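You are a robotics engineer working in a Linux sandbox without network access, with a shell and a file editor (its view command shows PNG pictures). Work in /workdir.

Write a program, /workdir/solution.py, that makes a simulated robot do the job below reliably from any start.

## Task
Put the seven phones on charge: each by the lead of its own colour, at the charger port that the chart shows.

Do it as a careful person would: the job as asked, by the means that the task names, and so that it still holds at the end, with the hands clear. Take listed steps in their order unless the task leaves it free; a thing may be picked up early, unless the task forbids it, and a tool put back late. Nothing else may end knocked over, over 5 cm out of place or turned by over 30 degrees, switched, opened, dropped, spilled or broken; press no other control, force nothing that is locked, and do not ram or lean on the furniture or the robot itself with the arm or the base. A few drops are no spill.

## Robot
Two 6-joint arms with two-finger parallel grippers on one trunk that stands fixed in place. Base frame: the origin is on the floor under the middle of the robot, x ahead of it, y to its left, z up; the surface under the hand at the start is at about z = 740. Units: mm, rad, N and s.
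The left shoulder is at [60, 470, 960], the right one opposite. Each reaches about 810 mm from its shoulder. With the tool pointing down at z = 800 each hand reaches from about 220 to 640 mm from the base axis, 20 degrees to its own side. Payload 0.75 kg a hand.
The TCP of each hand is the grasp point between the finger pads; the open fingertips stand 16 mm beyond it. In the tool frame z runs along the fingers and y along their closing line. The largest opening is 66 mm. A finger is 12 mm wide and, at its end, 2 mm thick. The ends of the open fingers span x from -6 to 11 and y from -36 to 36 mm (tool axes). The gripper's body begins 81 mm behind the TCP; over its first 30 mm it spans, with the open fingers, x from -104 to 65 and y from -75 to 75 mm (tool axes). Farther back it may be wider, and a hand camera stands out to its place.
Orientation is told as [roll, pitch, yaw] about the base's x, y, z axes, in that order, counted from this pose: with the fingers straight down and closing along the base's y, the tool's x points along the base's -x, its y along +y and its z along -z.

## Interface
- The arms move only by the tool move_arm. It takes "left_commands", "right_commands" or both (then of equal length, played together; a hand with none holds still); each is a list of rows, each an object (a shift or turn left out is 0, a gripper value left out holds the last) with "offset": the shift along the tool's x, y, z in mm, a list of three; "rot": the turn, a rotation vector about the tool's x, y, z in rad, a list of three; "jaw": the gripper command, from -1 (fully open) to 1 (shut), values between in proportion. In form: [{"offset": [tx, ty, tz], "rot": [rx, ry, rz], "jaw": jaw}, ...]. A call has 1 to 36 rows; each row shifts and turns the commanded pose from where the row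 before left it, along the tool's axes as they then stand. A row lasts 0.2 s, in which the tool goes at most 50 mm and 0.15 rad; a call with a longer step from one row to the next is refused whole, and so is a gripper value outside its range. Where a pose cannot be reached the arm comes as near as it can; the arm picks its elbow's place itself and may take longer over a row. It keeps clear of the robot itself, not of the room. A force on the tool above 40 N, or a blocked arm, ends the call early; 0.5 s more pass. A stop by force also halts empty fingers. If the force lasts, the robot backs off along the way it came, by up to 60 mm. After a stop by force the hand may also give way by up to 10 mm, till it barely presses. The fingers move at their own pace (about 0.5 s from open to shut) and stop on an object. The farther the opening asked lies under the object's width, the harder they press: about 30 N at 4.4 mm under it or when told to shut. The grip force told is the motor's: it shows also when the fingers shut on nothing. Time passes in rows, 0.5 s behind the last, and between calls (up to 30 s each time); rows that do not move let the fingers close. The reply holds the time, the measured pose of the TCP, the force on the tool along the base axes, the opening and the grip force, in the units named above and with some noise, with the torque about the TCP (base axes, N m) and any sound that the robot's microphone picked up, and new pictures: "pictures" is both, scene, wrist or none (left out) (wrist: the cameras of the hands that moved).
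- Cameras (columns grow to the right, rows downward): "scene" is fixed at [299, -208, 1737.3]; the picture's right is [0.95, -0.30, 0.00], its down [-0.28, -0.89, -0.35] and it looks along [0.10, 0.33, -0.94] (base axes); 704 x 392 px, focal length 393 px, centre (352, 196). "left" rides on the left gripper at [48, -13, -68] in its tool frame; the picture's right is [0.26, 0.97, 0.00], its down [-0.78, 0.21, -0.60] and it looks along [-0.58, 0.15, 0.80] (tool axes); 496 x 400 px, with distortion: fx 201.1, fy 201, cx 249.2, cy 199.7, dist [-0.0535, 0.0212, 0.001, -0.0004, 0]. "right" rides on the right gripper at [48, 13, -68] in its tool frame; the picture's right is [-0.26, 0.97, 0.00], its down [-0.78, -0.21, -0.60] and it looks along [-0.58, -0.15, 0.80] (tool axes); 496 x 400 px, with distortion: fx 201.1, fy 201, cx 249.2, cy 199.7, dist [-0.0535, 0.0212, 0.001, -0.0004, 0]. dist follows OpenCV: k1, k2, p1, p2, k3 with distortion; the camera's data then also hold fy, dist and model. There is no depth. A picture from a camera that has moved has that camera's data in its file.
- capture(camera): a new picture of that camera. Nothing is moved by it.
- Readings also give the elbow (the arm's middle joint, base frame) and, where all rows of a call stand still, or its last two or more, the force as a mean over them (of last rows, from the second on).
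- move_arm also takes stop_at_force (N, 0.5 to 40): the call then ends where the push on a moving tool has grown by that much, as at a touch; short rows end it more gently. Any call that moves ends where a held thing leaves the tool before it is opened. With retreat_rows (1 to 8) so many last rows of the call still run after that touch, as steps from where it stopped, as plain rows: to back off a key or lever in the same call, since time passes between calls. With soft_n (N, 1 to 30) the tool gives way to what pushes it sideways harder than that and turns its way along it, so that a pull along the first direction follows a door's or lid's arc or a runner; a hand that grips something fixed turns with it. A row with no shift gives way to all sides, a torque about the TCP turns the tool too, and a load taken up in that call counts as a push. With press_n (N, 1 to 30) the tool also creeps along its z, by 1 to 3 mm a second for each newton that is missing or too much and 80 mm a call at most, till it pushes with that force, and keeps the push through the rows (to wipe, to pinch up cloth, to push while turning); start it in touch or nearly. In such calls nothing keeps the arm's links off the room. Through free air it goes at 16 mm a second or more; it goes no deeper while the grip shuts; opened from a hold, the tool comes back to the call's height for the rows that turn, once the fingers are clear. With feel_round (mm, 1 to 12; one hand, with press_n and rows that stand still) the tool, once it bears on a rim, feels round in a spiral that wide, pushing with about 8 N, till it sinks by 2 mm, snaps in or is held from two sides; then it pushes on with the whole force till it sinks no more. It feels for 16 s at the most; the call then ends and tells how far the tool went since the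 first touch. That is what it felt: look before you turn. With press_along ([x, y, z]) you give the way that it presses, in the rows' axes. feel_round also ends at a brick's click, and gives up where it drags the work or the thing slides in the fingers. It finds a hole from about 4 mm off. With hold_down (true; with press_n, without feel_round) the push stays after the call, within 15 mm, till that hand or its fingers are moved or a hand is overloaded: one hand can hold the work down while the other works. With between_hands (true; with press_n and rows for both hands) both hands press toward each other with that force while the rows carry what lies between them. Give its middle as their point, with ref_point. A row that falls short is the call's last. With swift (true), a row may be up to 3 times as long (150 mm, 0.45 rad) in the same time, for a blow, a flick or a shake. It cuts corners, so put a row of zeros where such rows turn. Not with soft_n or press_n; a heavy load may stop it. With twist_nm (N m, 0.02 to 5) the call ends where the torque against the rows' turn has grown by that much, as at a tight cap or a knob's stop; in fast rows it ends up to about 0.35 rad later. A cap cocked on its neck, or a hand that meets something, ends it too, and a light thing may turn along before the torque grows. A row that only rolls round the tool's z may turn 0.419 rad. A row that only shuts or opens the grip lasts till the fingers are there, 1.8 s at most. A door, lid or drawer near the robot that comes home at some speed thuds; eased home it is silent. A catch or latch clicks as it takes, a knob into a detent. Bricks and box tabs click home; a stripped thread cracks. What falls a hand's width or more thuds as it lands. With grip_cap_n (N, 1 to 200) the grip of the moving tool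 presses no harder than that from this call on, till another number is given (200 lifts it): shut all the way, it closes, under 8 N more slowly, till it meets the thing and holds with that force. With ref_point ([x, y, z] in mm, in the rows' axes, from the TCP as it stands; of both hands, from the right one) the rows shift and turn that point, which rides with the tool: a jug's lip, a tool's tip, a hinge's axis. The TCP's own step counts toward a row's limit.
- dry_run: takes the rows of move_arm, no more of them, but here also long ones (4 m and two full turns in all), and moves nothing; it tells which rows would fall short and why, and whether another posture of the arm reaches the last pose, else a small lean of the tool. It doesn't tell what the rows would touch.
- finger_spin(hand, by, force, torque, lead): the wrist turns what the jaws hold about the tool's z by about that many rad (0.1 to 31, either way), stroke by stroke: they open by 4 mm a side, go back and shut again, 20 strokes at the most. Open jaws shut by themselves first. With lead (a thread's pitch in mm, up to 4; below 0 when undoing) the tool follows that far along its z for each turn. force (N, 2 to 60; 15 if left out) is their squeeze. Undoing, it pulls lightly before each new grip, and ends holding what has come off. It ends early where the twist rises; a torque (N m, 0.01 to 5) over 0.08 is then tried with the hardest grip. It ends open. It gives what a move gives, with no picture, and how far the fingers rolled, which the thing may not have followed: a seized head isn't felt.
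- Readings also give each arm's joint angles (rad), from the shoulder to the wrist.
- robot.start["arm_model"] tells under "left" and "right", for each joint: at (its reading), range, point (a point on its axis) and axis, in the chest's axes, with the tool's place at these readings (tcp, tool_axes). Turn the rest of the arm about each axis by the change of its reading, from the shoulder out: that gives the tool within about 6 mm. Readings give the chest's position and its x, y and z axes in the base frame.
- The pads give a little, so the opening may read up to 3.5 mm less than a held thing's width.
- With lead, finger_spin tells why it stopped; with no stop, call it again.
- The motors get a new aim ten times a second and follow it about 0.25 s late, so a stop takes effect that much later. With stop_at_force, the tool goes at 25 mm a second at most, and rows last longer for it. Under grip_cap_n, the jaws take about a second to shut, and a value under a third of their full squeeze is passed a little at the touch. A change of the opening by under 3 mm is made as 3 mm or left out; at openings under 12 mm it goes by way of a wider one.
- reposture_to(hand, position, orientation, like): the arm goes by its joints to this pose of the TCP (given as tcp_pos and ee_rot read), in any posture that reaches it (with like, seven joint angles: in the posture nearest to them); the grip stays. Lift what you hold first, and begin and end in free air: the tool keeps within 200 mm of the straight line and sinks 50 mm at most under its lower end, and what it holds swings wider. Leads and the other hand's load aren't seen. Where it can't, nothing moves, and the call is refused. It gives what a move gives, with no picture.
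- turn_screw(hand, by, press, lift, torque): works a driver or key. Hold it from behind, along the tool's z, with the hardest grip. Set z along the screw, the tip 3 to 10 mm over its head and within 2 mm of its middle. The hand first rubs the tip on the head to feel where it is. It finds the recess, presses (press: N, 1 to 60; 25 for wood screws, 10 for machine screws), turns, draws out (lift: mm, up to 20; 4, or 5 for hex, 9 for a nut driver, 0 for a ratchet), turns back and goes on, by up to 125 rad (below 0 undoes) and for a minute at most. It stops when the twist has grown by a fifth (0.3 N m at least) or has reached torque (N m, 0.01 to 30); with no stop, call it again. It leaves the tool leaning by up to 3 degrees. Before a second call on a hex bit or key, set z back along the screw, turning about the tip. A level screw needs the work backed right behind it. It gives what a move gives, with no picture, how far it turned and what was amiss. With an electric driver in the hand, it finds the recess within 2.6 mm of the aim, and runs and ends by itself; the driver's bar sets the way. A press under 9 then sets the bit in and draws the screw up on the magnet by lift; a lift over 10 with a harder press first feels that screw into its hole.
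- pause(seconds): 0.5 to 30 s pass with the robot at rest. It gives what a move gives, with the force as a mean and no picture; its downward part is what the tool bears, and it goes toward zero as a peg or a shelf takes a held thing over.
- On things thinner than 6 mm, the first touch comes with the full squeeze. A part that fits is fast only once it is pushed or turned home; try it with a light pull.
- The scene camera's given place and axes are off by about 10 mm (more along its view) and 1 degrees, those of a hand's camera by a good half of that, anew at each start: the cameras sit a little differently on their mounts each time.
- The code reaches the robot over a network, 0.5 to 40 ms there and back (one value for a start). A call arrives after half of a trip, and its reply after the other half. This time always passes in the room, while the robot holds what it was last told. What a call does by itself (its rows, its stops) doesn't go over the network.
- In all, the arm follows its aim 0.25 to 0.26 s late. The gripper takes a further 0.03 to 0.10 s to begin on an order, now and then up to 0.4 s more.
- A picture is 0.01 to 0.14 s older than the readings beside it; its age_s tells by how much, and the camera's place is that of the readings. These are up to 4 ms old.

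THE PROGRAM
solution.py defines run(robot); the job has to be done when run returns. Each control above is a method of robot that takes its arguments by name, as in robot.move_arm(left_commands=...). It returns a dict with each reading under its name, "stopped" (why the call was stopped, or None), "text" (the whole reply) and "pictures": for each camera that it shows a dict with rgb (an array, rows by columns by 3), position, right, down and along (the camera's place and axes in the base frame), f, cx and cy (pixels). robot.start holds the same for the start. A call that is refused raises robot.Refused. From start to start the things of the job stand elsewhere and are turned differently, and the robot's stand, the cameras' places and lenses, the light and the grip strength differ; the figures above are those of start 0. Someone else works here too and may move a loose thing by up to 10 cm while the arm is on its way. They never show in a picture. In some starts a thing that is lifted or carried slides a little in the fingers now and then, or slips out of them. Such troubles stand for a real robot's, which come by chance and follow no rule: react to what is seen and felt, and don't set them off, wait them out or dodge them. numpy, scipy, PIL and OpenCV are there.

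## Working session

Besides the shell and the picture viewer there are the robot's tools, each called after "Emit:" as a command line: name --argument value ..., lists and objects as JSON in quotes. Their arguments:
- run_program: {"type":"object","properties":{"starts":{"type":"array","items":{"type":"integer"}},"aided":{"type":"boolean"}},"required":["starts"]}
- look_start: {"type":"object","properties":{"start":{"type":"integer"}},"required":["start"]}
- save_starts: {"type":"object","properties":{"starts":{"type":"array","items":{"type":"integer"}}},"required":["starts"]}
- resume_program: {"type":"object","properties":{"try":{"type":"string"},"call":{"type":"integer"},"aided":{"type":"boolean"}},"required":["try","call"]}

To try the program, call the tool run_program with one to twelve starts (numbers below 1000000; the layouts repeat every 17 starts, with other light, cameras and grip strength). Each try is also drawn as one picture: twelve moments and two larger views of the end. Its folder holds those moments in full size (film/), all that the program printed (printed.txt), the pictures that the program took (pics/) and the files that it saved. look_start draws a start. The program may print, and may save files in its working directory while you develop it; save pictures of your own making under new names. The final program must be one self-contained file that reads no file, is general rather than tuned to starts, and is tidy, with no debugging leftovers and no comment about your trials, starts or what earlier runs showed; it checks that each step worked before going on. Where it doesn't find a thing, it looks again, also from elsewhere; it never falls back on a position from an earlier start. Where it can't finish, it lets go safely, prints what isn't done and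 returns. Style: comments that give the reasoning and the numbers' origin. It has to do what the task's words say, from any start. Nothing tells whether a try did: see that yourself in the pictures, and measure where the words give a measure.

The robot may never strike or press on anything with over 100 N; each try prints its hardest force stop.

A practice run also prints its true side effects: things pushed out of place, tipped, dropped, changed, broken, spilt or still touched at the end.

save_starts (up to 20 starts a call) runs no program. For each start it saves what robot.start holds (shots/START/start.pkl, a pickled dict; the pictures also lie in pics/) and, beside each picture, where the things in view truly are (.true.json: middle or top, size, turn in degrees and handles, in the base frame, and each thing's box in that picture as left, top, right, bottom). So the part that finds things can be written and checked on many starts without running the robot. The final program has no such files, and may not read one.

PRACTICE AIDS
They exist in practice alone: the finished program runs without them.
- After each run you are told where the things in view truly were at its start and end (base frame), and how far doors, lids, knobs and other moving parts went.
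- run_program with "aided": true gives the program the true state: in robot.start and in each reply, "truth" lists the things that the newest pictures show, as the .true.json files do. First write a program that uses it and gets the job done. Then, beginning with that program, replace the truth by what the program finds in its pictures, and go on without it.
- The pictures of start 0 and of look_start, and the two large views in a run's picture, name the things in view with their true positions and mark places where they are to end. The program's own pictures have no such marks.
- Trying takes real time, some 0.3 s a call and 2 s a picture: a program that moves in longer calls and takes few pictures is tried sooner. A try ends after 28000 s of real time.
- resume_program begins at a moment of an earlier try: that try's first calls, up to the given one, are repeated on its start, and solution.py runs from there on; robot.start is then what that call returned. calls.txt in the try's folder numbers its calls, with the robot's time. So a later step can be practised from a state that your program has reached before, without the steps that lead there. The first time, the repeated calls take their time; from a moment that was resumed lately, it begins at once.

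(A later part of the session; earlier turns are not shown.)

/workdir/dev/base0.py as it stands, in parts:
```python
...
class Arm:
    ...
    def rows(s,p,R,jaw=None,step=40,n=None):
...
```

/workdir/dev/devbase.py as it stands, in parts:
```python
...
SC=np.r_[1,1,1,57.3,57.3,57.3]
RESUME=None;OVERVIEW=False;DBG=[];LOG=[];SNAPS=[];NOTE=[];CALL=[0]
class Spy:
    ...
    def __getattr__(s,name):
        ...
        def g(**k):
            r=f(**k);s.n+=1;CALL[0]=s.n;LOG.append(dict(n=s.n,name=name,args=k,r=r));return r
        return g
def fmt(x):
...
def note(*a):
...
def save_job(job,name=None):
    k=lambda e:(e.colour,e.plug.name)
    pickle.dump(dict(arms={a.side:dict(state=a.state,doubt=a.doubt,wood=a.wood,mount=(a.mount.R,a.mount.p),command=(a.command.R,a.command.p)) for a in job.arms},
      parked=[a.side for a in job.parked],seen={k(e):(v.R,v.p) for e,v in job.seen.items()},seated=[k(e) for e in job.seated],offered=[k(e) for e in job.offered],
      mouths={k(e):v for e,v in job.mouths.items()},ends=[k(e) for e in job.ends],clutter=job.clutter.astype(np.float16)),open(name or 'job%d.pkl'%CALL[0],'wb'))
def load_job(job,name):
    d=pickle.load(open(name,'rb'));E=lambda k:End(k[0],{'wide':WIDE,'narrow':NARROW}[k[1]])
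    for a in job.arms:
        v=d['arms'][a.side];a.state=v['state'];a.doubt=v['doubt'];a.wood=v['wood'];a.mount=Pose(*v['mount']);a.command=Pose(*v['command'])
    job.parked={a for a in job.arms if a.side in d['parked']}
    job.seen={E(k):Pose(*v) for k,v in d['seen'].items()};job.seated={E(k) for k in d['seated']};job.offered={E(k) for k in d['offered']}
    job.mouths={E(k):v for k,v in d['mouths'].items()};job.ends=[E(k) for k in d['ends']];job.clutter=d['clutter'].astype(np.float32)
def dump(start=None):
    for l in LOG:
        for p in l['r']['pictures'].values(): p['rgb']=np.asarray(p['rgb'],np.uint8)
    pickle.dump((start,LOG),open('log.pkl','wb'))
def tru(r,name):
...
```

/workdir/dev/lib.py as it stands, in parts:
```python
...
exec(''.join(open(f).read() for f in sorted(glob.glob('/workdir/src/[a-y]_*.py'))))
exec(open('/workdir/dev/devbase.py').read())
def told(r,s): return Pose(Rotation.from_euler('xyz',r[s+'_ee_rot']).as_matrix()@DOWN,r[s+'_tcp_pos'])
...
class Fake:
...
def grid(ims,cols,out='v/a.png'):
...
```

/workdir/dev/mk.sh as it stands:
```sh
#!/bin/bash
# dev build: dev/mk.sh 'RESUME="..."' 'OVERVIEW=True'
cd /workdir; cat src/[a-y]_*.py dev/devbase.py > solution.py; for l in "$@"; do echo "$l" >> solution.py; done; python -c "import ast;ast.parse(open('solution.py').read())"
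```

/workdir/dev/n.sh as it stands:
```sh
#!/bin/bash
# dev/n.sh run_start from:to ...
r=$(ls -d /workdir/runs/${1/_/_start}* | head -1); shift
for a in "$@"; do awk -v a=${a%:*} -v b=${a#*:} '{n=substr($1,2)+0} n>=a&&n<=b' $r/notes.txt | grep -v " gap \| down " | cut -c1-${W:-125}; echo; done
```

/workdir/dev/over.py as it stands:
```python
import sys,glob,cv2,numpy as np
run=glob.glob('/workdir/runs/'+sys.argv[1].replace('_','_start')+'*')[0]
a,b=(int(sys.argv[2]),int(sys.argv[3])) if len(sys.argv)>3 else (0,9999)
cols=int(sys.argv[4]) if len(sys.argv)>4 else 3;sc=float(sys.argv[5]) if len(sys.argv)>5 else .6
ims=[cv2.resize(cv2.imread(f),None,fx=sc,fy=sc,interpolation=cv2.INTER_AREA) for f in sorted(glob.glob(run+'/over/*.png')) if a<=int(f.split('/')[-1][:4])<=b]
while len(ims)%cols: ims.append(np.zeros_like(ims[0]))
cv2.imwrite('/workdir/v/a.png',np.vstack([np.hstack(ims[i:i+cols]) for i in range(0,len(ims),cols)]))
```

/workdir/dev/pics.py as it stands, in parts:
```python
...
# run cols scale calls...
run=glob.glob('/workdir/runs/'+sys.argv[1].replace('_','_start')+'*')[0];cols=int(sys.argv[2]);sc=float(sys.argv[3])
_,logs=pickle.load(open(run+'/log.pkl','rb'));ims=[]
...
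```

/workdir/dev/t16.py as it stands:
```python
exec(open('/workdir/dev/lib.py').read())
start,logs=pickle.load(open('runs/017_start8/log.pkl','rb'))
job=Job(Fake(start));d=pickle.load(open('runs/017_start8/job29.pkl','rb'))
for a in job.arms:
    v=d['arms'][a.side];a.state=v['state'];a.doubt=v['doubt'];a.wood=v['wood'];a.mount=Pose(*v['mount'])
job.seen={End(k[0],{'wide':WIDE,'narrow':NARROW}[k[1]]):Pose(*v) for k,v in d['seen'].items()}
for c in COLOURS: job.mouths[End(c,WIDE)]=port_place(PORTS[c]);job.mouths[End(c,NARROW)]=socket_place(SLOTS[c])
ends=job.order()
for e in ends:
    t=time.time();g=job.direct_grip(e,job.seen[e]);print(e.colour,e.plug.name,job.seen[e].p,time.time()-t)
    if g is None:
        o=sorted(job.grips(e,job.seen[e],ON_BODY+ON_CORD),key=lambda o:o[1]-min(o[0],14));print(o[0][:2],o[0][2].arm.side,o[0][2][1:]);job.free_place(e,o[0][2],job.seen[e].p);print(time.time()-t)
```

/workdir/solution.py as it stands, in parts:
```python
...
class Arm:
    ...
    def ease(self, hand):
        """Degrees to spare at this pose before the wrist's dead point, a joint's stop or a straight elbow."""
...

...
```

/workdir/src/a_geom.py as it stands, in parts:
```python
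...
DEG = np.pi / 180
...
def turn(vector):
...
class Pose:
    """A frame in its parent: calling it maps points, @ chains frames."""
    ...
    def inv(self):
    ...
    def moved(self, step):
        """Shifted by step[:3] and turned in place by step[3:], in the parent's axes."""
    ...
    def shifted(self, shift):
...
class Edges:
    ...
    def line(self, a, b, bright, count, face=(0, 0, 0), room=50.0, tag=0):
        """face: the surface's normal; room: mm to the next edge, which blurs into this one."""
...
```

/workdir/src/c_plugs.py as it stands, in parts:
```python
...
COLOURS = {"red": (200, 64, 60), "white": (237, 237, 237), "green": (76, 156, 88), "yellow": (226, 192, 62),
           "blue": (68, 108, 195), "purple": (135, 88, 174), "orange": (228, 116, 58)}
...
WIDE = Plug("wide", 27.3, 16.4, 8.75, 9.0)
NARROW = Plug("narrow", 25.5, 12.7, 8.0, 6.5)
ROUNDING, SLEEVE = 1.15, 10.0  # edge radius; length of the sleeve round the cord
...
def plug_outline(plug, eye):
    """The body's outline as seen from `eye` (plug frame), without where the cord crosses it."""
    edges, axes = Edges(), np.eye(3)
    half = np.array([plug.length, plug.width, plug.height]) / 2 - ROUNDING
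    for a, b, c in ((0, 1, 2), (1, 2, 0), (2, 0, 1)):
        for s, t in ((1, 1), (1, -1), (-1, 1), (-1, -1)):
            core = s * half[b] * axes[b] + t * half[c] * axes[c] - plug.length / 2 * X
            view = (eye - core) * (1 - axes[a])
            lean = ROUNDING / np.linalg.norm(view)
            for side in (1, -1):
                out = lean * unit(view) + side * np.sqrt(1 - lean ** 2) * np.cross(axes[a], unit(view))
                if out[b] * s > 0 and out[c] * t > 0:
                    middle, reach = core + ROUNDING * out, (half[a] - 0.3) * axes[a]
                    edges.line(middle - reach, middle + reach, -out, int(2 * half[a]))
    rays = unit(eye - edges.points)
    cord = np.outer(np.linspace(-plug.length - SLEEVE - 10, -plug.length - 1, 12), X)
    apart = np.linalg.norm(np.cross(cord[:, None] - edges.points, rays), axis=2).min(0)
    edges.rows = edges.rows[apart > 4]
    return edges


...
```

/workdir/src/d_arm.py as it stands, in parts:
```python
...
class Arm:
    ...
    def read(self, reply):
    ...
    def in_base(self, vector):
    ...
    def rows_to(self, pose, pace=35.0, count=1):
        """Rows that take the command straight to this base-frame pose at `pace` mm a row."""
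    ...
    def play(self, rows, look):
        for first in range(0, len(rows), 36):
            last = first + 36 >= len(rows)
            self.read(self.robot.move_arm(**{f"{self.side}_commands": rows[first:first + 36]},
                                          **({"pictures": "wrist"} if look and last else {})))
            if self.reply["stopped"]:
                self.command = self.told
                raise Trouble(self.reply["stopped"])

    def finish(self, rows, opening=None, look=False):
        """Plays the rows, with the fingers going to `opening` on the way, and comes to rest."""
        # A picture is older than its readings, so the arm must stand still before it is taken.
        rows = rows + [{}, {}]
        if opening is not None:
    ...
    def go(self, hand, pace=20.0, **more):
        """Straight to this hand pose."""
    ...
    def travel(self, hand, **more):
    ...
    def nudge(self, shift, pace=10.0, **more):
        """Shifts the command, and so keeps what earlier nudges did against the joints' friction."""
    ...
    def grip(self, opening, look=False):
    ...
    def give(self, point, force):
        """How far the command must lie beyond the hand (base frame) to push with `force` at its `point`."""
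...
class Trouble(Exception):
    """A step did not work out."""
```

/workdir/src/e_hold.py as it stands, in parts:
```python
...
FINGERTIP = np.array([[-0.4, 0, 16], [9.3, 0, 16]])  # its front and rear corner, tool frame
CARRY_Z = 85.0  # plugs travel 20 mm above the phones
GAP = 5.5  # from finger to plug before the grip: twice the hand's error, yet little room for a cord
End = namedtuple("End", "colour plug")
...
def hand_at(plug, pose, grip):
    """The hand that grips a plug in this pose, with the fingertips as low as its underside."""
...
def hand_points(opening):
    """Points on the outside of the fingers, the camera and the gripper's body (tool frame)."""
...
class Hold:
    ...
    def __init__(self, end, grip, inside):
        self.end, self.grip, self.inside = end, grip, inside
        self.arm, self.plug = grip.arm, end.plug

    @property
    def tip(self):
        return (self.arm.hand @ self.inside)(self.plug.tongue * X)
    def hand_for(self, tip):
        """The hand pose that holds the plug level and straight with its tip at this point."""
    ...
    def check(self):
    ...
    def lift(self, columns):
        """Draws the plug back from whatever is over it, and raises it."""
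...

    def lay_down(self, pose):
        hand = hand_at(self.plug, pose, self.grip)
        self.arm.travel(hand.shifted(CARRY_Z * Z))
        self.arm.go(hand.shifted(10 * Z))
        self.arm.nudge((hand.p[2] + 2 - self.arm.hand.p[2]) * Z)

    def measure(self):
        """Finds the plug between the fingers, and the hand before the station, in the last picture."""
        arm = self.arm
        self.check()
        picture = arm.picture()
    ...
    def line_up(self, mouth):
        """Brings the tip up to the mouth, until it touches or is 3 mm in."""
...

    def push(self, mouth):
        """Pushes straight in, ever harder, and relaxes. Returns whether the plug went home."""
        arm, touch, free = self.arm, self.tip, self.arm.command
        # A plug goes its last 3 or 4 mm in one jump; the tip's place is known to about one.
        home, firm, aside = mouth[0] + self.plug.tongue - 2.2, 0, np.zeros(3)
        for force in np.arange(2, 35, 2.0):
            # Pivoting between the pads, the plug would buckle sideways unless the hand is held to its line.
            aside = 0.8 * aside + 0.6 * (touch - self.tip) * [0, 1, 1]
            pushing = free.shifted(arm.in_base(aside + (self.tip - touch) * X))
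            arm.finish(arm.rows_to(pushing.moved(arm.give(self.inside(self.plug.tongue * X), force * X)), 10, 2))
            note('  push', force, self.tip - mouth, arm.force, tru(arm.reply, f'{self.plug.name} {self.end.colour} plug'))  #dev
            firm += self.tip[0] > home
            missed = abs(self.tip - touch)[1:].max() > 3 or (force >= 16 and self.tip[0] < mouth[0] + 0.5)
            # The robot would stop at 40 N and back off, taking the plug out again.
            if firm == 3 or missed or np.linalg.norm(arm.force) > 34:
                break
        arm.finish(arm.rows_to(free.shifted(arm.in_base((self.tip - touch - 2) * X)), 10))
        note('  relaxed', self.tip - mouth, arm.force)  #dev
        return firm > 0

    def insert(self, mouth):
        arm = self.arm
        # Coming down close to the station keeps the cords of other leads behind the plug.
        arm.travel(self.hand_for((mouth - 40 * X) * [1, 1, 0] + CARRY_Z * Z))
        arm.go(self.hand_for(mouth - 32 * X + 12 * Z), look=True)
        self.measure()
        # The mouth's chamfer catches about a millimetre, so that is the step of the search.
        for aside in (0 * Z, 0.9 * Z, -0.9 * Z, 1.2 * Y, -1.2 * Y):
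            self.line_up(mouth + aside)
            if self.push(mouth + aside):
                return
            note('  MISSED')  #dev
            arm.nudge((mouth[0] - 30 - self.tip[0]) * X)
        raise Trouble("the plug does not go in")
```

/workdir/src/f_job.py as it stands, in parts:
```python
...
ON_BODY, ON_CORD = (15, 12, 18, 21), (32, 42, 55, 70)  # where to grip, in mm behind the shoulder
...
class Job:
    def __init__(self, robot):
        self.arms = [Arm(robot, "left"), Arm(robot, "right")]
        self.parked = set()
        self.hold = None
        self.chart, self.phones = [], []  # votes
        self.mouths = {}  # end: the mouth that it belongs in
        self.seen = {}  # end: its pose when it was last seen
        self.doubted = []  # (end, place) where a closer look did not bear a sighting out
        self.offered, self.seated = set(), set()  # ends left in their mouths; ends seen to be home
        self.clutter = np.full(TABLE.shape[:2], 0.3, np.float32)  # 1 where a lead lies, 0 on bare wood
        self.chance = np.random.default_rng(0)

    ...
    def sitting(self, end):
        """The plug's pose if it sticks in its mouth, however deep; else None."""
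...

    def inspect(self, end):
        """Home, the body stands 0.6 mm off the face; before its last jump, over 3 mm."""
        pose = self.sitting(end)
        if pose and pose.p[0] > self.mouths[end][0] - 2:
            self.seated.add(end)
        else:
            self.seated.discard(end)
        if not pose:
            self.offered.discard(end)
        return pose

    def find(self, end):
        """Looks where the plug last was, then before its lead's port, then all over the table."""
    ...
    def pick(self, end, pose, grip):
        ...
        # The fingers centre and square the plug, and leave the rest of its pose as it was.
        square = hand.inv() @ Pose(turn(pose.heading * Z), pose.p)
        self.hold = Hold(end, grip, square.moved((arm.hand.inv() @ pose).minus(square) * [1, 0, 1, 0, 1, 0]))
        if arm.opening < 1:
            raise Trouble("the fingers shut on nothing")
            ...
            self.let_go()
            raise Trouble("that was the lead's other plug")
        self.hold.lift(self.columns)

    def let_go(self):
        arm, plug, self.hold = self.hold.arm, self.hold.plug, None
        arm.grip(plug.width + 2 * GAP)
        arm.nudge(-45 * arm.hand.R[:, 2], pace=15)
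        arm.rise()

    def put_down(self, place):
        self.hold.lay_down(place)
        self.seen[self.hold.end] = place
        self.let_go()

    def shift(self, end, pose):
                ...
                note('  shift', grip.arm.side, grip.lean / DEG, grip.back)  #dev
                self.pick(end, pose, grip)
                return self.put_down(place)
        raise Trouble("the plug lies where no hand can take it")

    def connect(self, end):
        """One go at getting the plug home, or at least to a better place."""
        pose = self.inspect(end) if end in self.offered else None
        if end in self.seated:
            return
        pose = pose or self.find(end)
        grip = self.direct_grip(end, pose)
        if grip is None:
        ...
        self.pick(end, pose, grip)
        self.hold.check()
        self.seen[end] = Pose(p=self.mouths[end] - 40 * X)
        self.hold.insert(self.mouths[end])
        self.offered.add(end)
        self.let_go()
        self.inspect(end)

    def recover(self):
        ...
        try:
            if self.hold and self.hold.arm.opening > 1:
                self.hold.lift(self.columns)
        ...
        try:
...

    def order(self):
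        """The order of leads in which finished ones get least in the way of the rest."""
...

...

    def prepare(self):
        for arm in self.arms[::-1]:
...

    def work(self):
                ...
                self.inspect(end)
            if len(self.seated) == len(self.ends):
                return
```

```bash
cd /workdir; cp -r src old/src_019; python - <<'E'
import re
def sub(path,old,new,count=1):
    s=open(path).read();assert s.count(old)>=1,(path,old);open(path,'w').write(s.replace(old,new,count))
# --- dev base: light log, call cap
sub('dev/devbase.py',"r=f(**k);s.n+=1;CALL[0]=s.n;LOG.append(dict(n=s.n,name=name,args=k,r=r));return r",
"""r=f(**k);s.n+=1;CALL[0]=s.n
            LOG.append(dict(n=s.n,name=name,args=k,r=dict(r,pictures={c:{a:b for a,b in p.items() if a!='rgb'} for c,p in r['pictures'].items()})));return r""")
sub('dev/devbase.py',"""    for l in LOG:
        for p in l['r']['pictures'].values(): p['rgb']=np.asarray(p['rgb'],np.uint8)
""","")
sub('dev/devbase.py',"RESUME=None;","RESUME=None;CAP=1000;")
sub('dev/devbase.py',"offered=[k(e) for e in job.offered],","offered=[k(e) for e in job.offered],leeway={k(e):v for e,v in job.leeway.items()},")
sub('dev/devbase.py',"    job.mouths={E(k)","    job.leeway={E(k):v for k,v in d.get('leeway',{}).items()}\n    job.mouths={E(k)")
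open('dev/lib.py','a').write('''
def load(run,pictures=True):
    "start, logs; each picture gets 'file', and rgb(p) reads it"
    d=glob.glob('/workdir/runs/'+run.replace('_start','_').replace('_','_start'))[0]
    start,logs=pickle.load(open(d+'/log.pkl','rb'))
    ps=[p for l in logs for p in l['r']['pictures'].values()]
    fs=sorted(glob.glob(d+'/pics/*.png'),key=lambda f:int(f.split('/')[-1].split('_')[0]))
    for p,f in zip(ps,fs[len(fs)-len(ps):]): p['file']=f
    return start,logs
def rgb(p):
    if 'rgb' not in p: p['rgb']=cv2.imread(p['file'])[:,:,::-1].copy()
    return p['rgb']
''')
open('dev/pics.py','w').write('''exec(open('/workdir/dev/lib.py').read())
# run cols scale calls...
cols=int(sys.argv[2]);sc=float(sys.argv[3]);_,logs=load(sys.argv[1]);ims=[]
for n in map(int,sys.argv[4:]):
    l=[l for l in logs if l['n']<=n and l['r']['pictures']][-1]
    for k,p in l['r']['pictures'].items():
        im=rgb(p)[:,:,::-1]
        if k!='scene': im=im[::-1,::-1]
        im=cv2.resize(im,(int(496*sc),int(400*sc)),interpolation=cv2.INTER_CUBIC);cv2.putText(im,str(l['n']),(3,16),0,.6,(0,255,255),1);ims.append(im)
grid(ims,cols,'/workdir/v/a.png')
''')
for f in('dev/over.py','dev/snaps.py'): sub(f,"+'*')[0]",")[0]")
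sub('dev/n.sh','_start}* ','_start} ')
# --- plugs
sub('src/c_plugs.py',"lean = ROUNDING / np.linalg.norm(view)","lean = ROUNDING / max(np.linalg.norm(view), ROUNDING)")
# --- arm
sub('src/d_arm.py','''            self.read(self.robot.move_arm(**{f"{self.side}_commands": rows[first:first + 36]},
                                          **({"pictures": "wrist"} if look and last else {})))
            if self.reply["stopped"]:
                self.command = self.told
                raise Trouble(self.reply["stopped"])
''','''            try:
                self.read(self.robot.move_arm(**{f"{self.side}_commands": rows[first:first + 36]},
                                              **({"pictures": "wrist"} if look and last else {})))
                stop = self.reply["stopped"]
            except self.robot.Refused as refusal:
                stop = refusal
            if stop:
                self.command = self.told
                raise Trouble(stop)
''')
# --- hold
h='src/e_hold.py'
sub(h,"CARRY_Z = 85.0  # plugs travel 20 mm above the phones","CARRY_Z = 78.0  # just clear of the phones: the higher a plug goes, the more it tugs at other leads")
sub(h,'''        self.arm, self.plug = grip.arm, end.plug
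''','''        self.arm, self.plug = grip.arm, end.plug
        self.lodged = False  # the tongue is in its mouth, so the hand must not rise
        self.firm = False  # it was felt to go home
''')
sub(h,'''        hand = hand_at(self.plug, pose, self.grip)
        self.arm.travel(hand.shifted(CARRY_Z * Z))
        self.arm.go(hand.shifted(10 * Z))
        self.arm.nudge((hand.p[2] + 2 - self.arm.hand.p[2]) * Z)
''','''        hand = hand_at(self.plug, pose, self.grip)
        self.arm.travel(hand.shifted(CARRY_Z * Z))
        if roll:
            hand = (pose @ Pose(turn(roll * X)) @ pose.inv() @ hand)
            lowest = hand(hand_points(self.plug.width + 2 * GAP))[:, 2]
            hand = hand.shifted(max(8 - lowest.min(), 0) * Z)
        self.arm.go(hand.shifted(10 * Z))
        self.arm.nudge((hand.p[2] + 2 - self.arm.hand.p[2]) * Z)
''')
sub(h,"def lay_down(self, pose):","def lay_down(self, pose, roll=0.0):")
s=open(h).read();i=s.index("    def push(self, mouth):")
s=s[:i]+'''    def push(self, mouth):
        """Pushes straight in, ever harder, and relaxes. Returns whether the plug sticks in the mouth."""
        arm, touch, free, tongue = self.arm, self.tip, self.arm.command, self.plug.tongue
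        force, aside, depths, snapped = 0.0, np.zeros(3), [touch[0] - mouth[0]] * 2, False
        self.lodged = self.firm = missed = False
        while force < 36 and not (self.firm or missed):
            # A plug that has just jumped needs no more force; near the robot's 40 N stop, steps are halved.
            if depths[-1] - depths[-2] < 2:
                force += 2 if np.linalg.norm(arm.force) < 29 else 1
            # Pivoting between the pads, the plug would buckle sideways unless the hand is held to its line.
            aside = 0.8 * aside + 0.6 * (touch - self.tip) * [0, 1, 1]
            pushing = free.shifted(arm.in_base(aside + (self.tip - touch) * X))
            try:
                arm.finish(arm.rows_to(pushing.moved(arm.give(self.inside(tongue * X), force * X)), 10, 2))
                load = np.linalg.norm(arm.force)
            except Trouble:
                force = load = 40
            note('  push', force, self.tip - mouth, arm.force, tru(arm.reply, f'{self.plug.name} {self.end.colour} plug'))  #dev
            depths.append(self.tip[0] - mouth[0])
            # The last 3 or 4 mm go in one jump; the tip's own place is known to 2 mm at worst.
            deep = depths[-1] > tongue - 2.2
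            snapped |= deep and depths[-1] - depths[-3] > 2.5
            self.firm = deep and load > 33 or snapped and (load > 28 or depths[-1] - depths[-2] < 0.5)
            missed = (abs(self.tip - touch)[1:].max() > 3 or depths[-1] > tongue + 3
                      or force >= 18 and depths[-1] < 0.5)
        self.lodged = not missed and depths[-1] > 2.5
        arm.finish(arm.rows_to(free.shifted(arm.in_base((self.tip - touch - 2) * X)), 10))
        note('  relaxed', self.tip - mouth, arm.force, self.lodged, self.firm)  #dev
        self.check()
        return self.lodged

    def press(self, mouth):
        """For a plug that was gripped in its mouth: pushes it the rest of the way."""
        self.lodged = True
        self.arm.finish([], look=True)
        self.measure()
        self.lodged = abs(self.tip - mouth)[1:].max() < 3
        return self.lodged and self.push(mouth)

    def insert(self, mouth, detour):
        """detour: how far aside to come down, because a cord hangs over the mouth."""
        arm = self.arm
        # Coming down close to the station keeps the cords of other leads behind the plug.
        arm.travel(self.hand_for((mouth - 38 * X + detour * Y) * [1, 1, 0] + CARRY_Z * Z))
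        if detour:
            arm.go(self.hand_for(mouth - 30 * X + detour * Y + 5 * Z))
        arm.go(self.hand_for(mouth - 32 * X + (5 if detour else 12) * Z), look=True)
        self.measure()
        # The mouth's chamfer catches about a millimetre, so that is the step of the search.
        for aside in (0 * Z, 0.9 * Z, -0.9 * Z, 1.2 * Y, -1.2 * Y):
            self.line_up(mouth + aside)
            if self.push(mouth + aside):
                return
            note('  MISSED')  #dev
            arm.nudge((mouth[0] - 30 - self.tip[0]) * X)
        raise Trouble("the plug does not go in")
'''
open(h,'w').write(s)
# --- job
j='src/f_job.py'
sub(j,'''        self.clutter = np.full''','''        self.leeway = {}  # end: how far out it may seem to stand
        self.clutter = np.full''')
sub(j,'''    def inspect(self, end):
        """Home, the body stands 0.6 mm off the face; before its last jump, over 3 mm."""
        pose = self.sitting(end)
        if pose and pose.p[0] > self.mouths[end][0] - 2:
''','''    def inspect(self, end, firm=False):
        """Home, the body stands 0.6 mm off the face; before its last jump, 4 mm."""
        pose = self.sitting(end)
        out = self.mouths[end][0] - pose.p[0] if pose else np.inf
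        # A slanting view may add up to 2 mm; a plug just felt to go home shows how much.
        if firm and out < 3:
            self.leeway[end] = max(1.8, out + 0.9)
        if out < self.leeway.get(end, 1.8):
''')
sub(j,'''            raise Trouble("that was the lead's other plug")
        self.hold.lift(self.columns)
''','''            raise Trouble("that was the lead's other plug")
''')
sub(j,'''        self.hold.lay_down(place)
''','''        # A plug that stands on its side tips over when it is let go leaning by more than 30 degrees.
        on_side = self.hold.grip.back in ON_BODY and abs(self.hold.arm.opening + 1.1 - self.hold.plug.height) < 1
        note('  lay', on_side)  #dev
        self.hold.lay_down(place, self.chance.choice([-42, 42]) * DEG * on_side)
''')
sub(j,'''                self.pick(end, pose, grip)
                return self.put_down(place)''','''                self.pick(end, pose, grip)
                self.hold.lift(self.columns)
                return self.put_down(place)''')
sub(j,'''    def connect(self, end):''','''    def detour(self, end):
        """A phone's cord hangs across the port below it and curves toward its own; go round the other side."""
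        for colour, plug in self.seated:
            phone, port = (self.mouths[End(colour, kind)][1] for kind in (NARROW, WIDE))
            if plug is NARROW and end.plug is WIDE and abs(phone - self.mouths[end][1]) < 20:
                # Half a plug, a finger and half a cord make 12 mm; as much again is to spare.
                return phone + np.copysign(24, phone - port) - self.mouths[end][1]
        return 0.0

    def connect(self, end):''')
sub(j,'''        pose = self.inspect(end) if end in self.offered else None
        if end in self.seated:
            return
        pose = pose or self.find(end)
''','''        sitting = self.inspect(end) if end in self.offered else None
        if end in self.seated:
            return
        pose = sitting or self.find(end)
''')
sub(j,'''        self.hold.check()
        self.seen[end] = Pose(p=self.mouths[end] - 40 * X)
        self.hold.insert(self.mouths[end])
        self.offered.add(end)
        self.let_go()
        self.inspect(end)
''','''        hold, mouth = self.hold, self.mouths[end]
        if not (sitting and hold.press(mouth)):
            hold.lift(self.columns)
            hold.check()
            self.seen[end] = Pose(p=mouth - 40 * X)
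            hold.insert(mouth, self.detour(end))
        self.let_go()
        self.inspect(end, hold.firm)
''')
sub(j,'''        arm, plug, self.hold = self.hold.arm, self.hold.plug, None
''','''        if self.hold.lodged:
            self.offered.add(self.hold.end)
        arm, plug, self.hold = self.hold.arm, self.hold.plug, None
''')
sub(j,"if self.hold and self.hold.arm.opening > 1:","if self.hold and not self.hold.lodged and self.hold.arm.opening > 1:")
s=open(j).read();a=s.index("    def order(self):");b=s.index("    def prepare(self):")
s=s[:a]+'''    def course(self, colour):
        """Along the station: where this lead's wide and narrow plug lie (NaN if unseen), and where they go."""
        ends = End(colour, WIDE), End(colour, NARROW)
        return ([self.seen[end].p[1] if end in self.seen else np.nan for end in ends]
                + [self.mouths[end][1] for end in ends])

    def hindrance(self, first, later):
        """How much trouble one lead, once plugged in, makes for another that still lies on the table."""
        wide, narrow, port, phone = self.course(first)
        low, high = sorted((port, phone))
        # A wide span leaves little slack, and less when the ends swap sides and twist the loop.
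        taut = 1 + (high - low) / 50 * (2 if (wide - narrow) * (port - phone) < 0 else 1)
        cost = 0.5 * (abs(phone - self.course(later)[2]) < 20)  # its cord would hang over the other's port
        for end, pose in self.seen.items():
            if end.colour == later:
                # A plug inside the loop, which reaches some 140 mm out, drags it along when lifted.
                (x, y, _), goal = pose(-end.plug.length / 2 * X), self.mouths[end][1]
                inside = np.clip(1 - max(low - y, y - high, -140 - x) / 50, 0, 1)
                cost += inside * taut * (1 + max(low - goal, goal - high, 0) / 80)
        return cost

    def order(self):
        """The order of plugs in which finished leads get least in the way of the rest."""
        cost = {pair: self.hindrance(*pair) for pair in permutations(COLOURS, 2)}
        ends = []
        # A lead's two ends go in one after the other, before other leads can bury the second.
        for colour in min(permutations(COLOURS), key=lambda o: sum(cost[pair] for pair in combinations(o, 2))):
            wide, narrow, port, phone = self.course(colour)
            # A plug that is carried across its own lead twists it; the other may get by without.
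            swap = (wide - narrow) * (port - narrow) < 0 < (wide - narrow) * (wide - phone)
            ends += [End(colour, plug) for plug in ((NARROW, WIDE) if swap else (WIDE, NARROW))]
        note('order', [e.colour + ' ' + e.plug.name[0] for e in ends[::2]], sum(cost[a.colour, b.colour] for a, b in combinations(ends[::2], 2)))  #dev
        return ends

'''+s[b:]
s=s.replace('''                    if end in self.seated:
                        break
''','''                    if end in self.seated:
                        break
                    if CALL[0] > CAP: break  #dev
''').replace('''            if len(self.seated) == len(self.ends):
                return
''','''            if len(self.seated) == len(self.ends):
                return
            if CALL[0] > CAP: return  #dev
''')
open(j,'w').write(s)
E
cat > dev/t17.py <<'E'
exec(open('/workdir/dev/lib.py').read())
for run,f in(('019_start8',None),('019_start3',None)):
    start=pickle.load(open('shots/%s/start.pkl'%run.split('start')[1],'rb'))
    job=Job(Fake(start));f=sorted(glob.glob(f'runs/{run}/job*.pkl'),key=lambda f:int(f.split('job')[1][:-4]))[0];load_job(job,f)
    for c in COLOURS: print(c,np.round(job.course(c)),[job.seen[End(c,p)].p[0].round() for p in(WIDE,NARROW) if End(c,p) in job.seen])
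    job.order()
E
python dev/t17.py
```

```text
red [211. 172.  92. 252.] [-176.0, -152.0]
white [282. 236. 138. 168.] [-47.0, -50.0]
green [ 35. -10. -46.  84.] [-121.0, -115.0]
yellow [59. 13. 46.  0.] [-37.0, -38.0]
blue [-173. -218.    0.  -84.] [-119.0, -109.0]
purple [ -70. -110. -138. -168.] [-133.0, -111.0]
orange [-287. -333.  -92. -252.] [-60.0, -59.0]
order ['white n', 'yellow w', 'red w', 'purple n', 'green w', 'blue w', 'orange w'] 12.50
red [266. 223.  92. 252.] [20.0, 36.0]
white [356. 310. 138. 168.] [25.0, 18.0]
green [ 32.  -8. -46.  84.] [-66.0, -58.0]
yellow [143.  99.  46.   0.] [-30.0, -21.0]
blue [-259. -295.    0.  -84.] [10.0, -18.0]
purple [ -49.  -95. -138. -168.] [-21.0, -12.0]
orange [-289. -336.  -92. -252.] [-138.0, -140.0]
order ['purple n', 'green w', 'blue w', 'yellow n', 'red n', 'white n', 'orange w'] 5.84
```

```bash
cd /workdir; python - <<'E'
def sub(path,old,new,count=1):
    s=open(path).read();assert s.count(old)>=1,(path,old);open(path,'w').write(s.replace(old,new,count))
sub('src/e_hold.py','''            hand = (pose @ Pose(turn(roll * X)) @ pose.inv() @ hand)
            lowest = hand(hand_points(self.plug.width + 2 * GAP))[:, 2]
            hand = hand.shifted(max(8 - lowest.min(), 0) * Z)
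''','''            rolled = pose @ Pose(turn(roll * X)) @ pose.inv() @ hand
            rolled = rolled.shifted((5 - rolled(hand_points(self.plug.width + 2 * GAP))[:, 2].min()) * Z)
            hand = rolled if self.arm.ease(rolled) > 0 else hand
''')
E
dev/mk.sh OVERVIEW=True CAP=900; python -m pyflakes solution.py 2>&1 | head
```

```text
python3.13: No module named pyflakes
```

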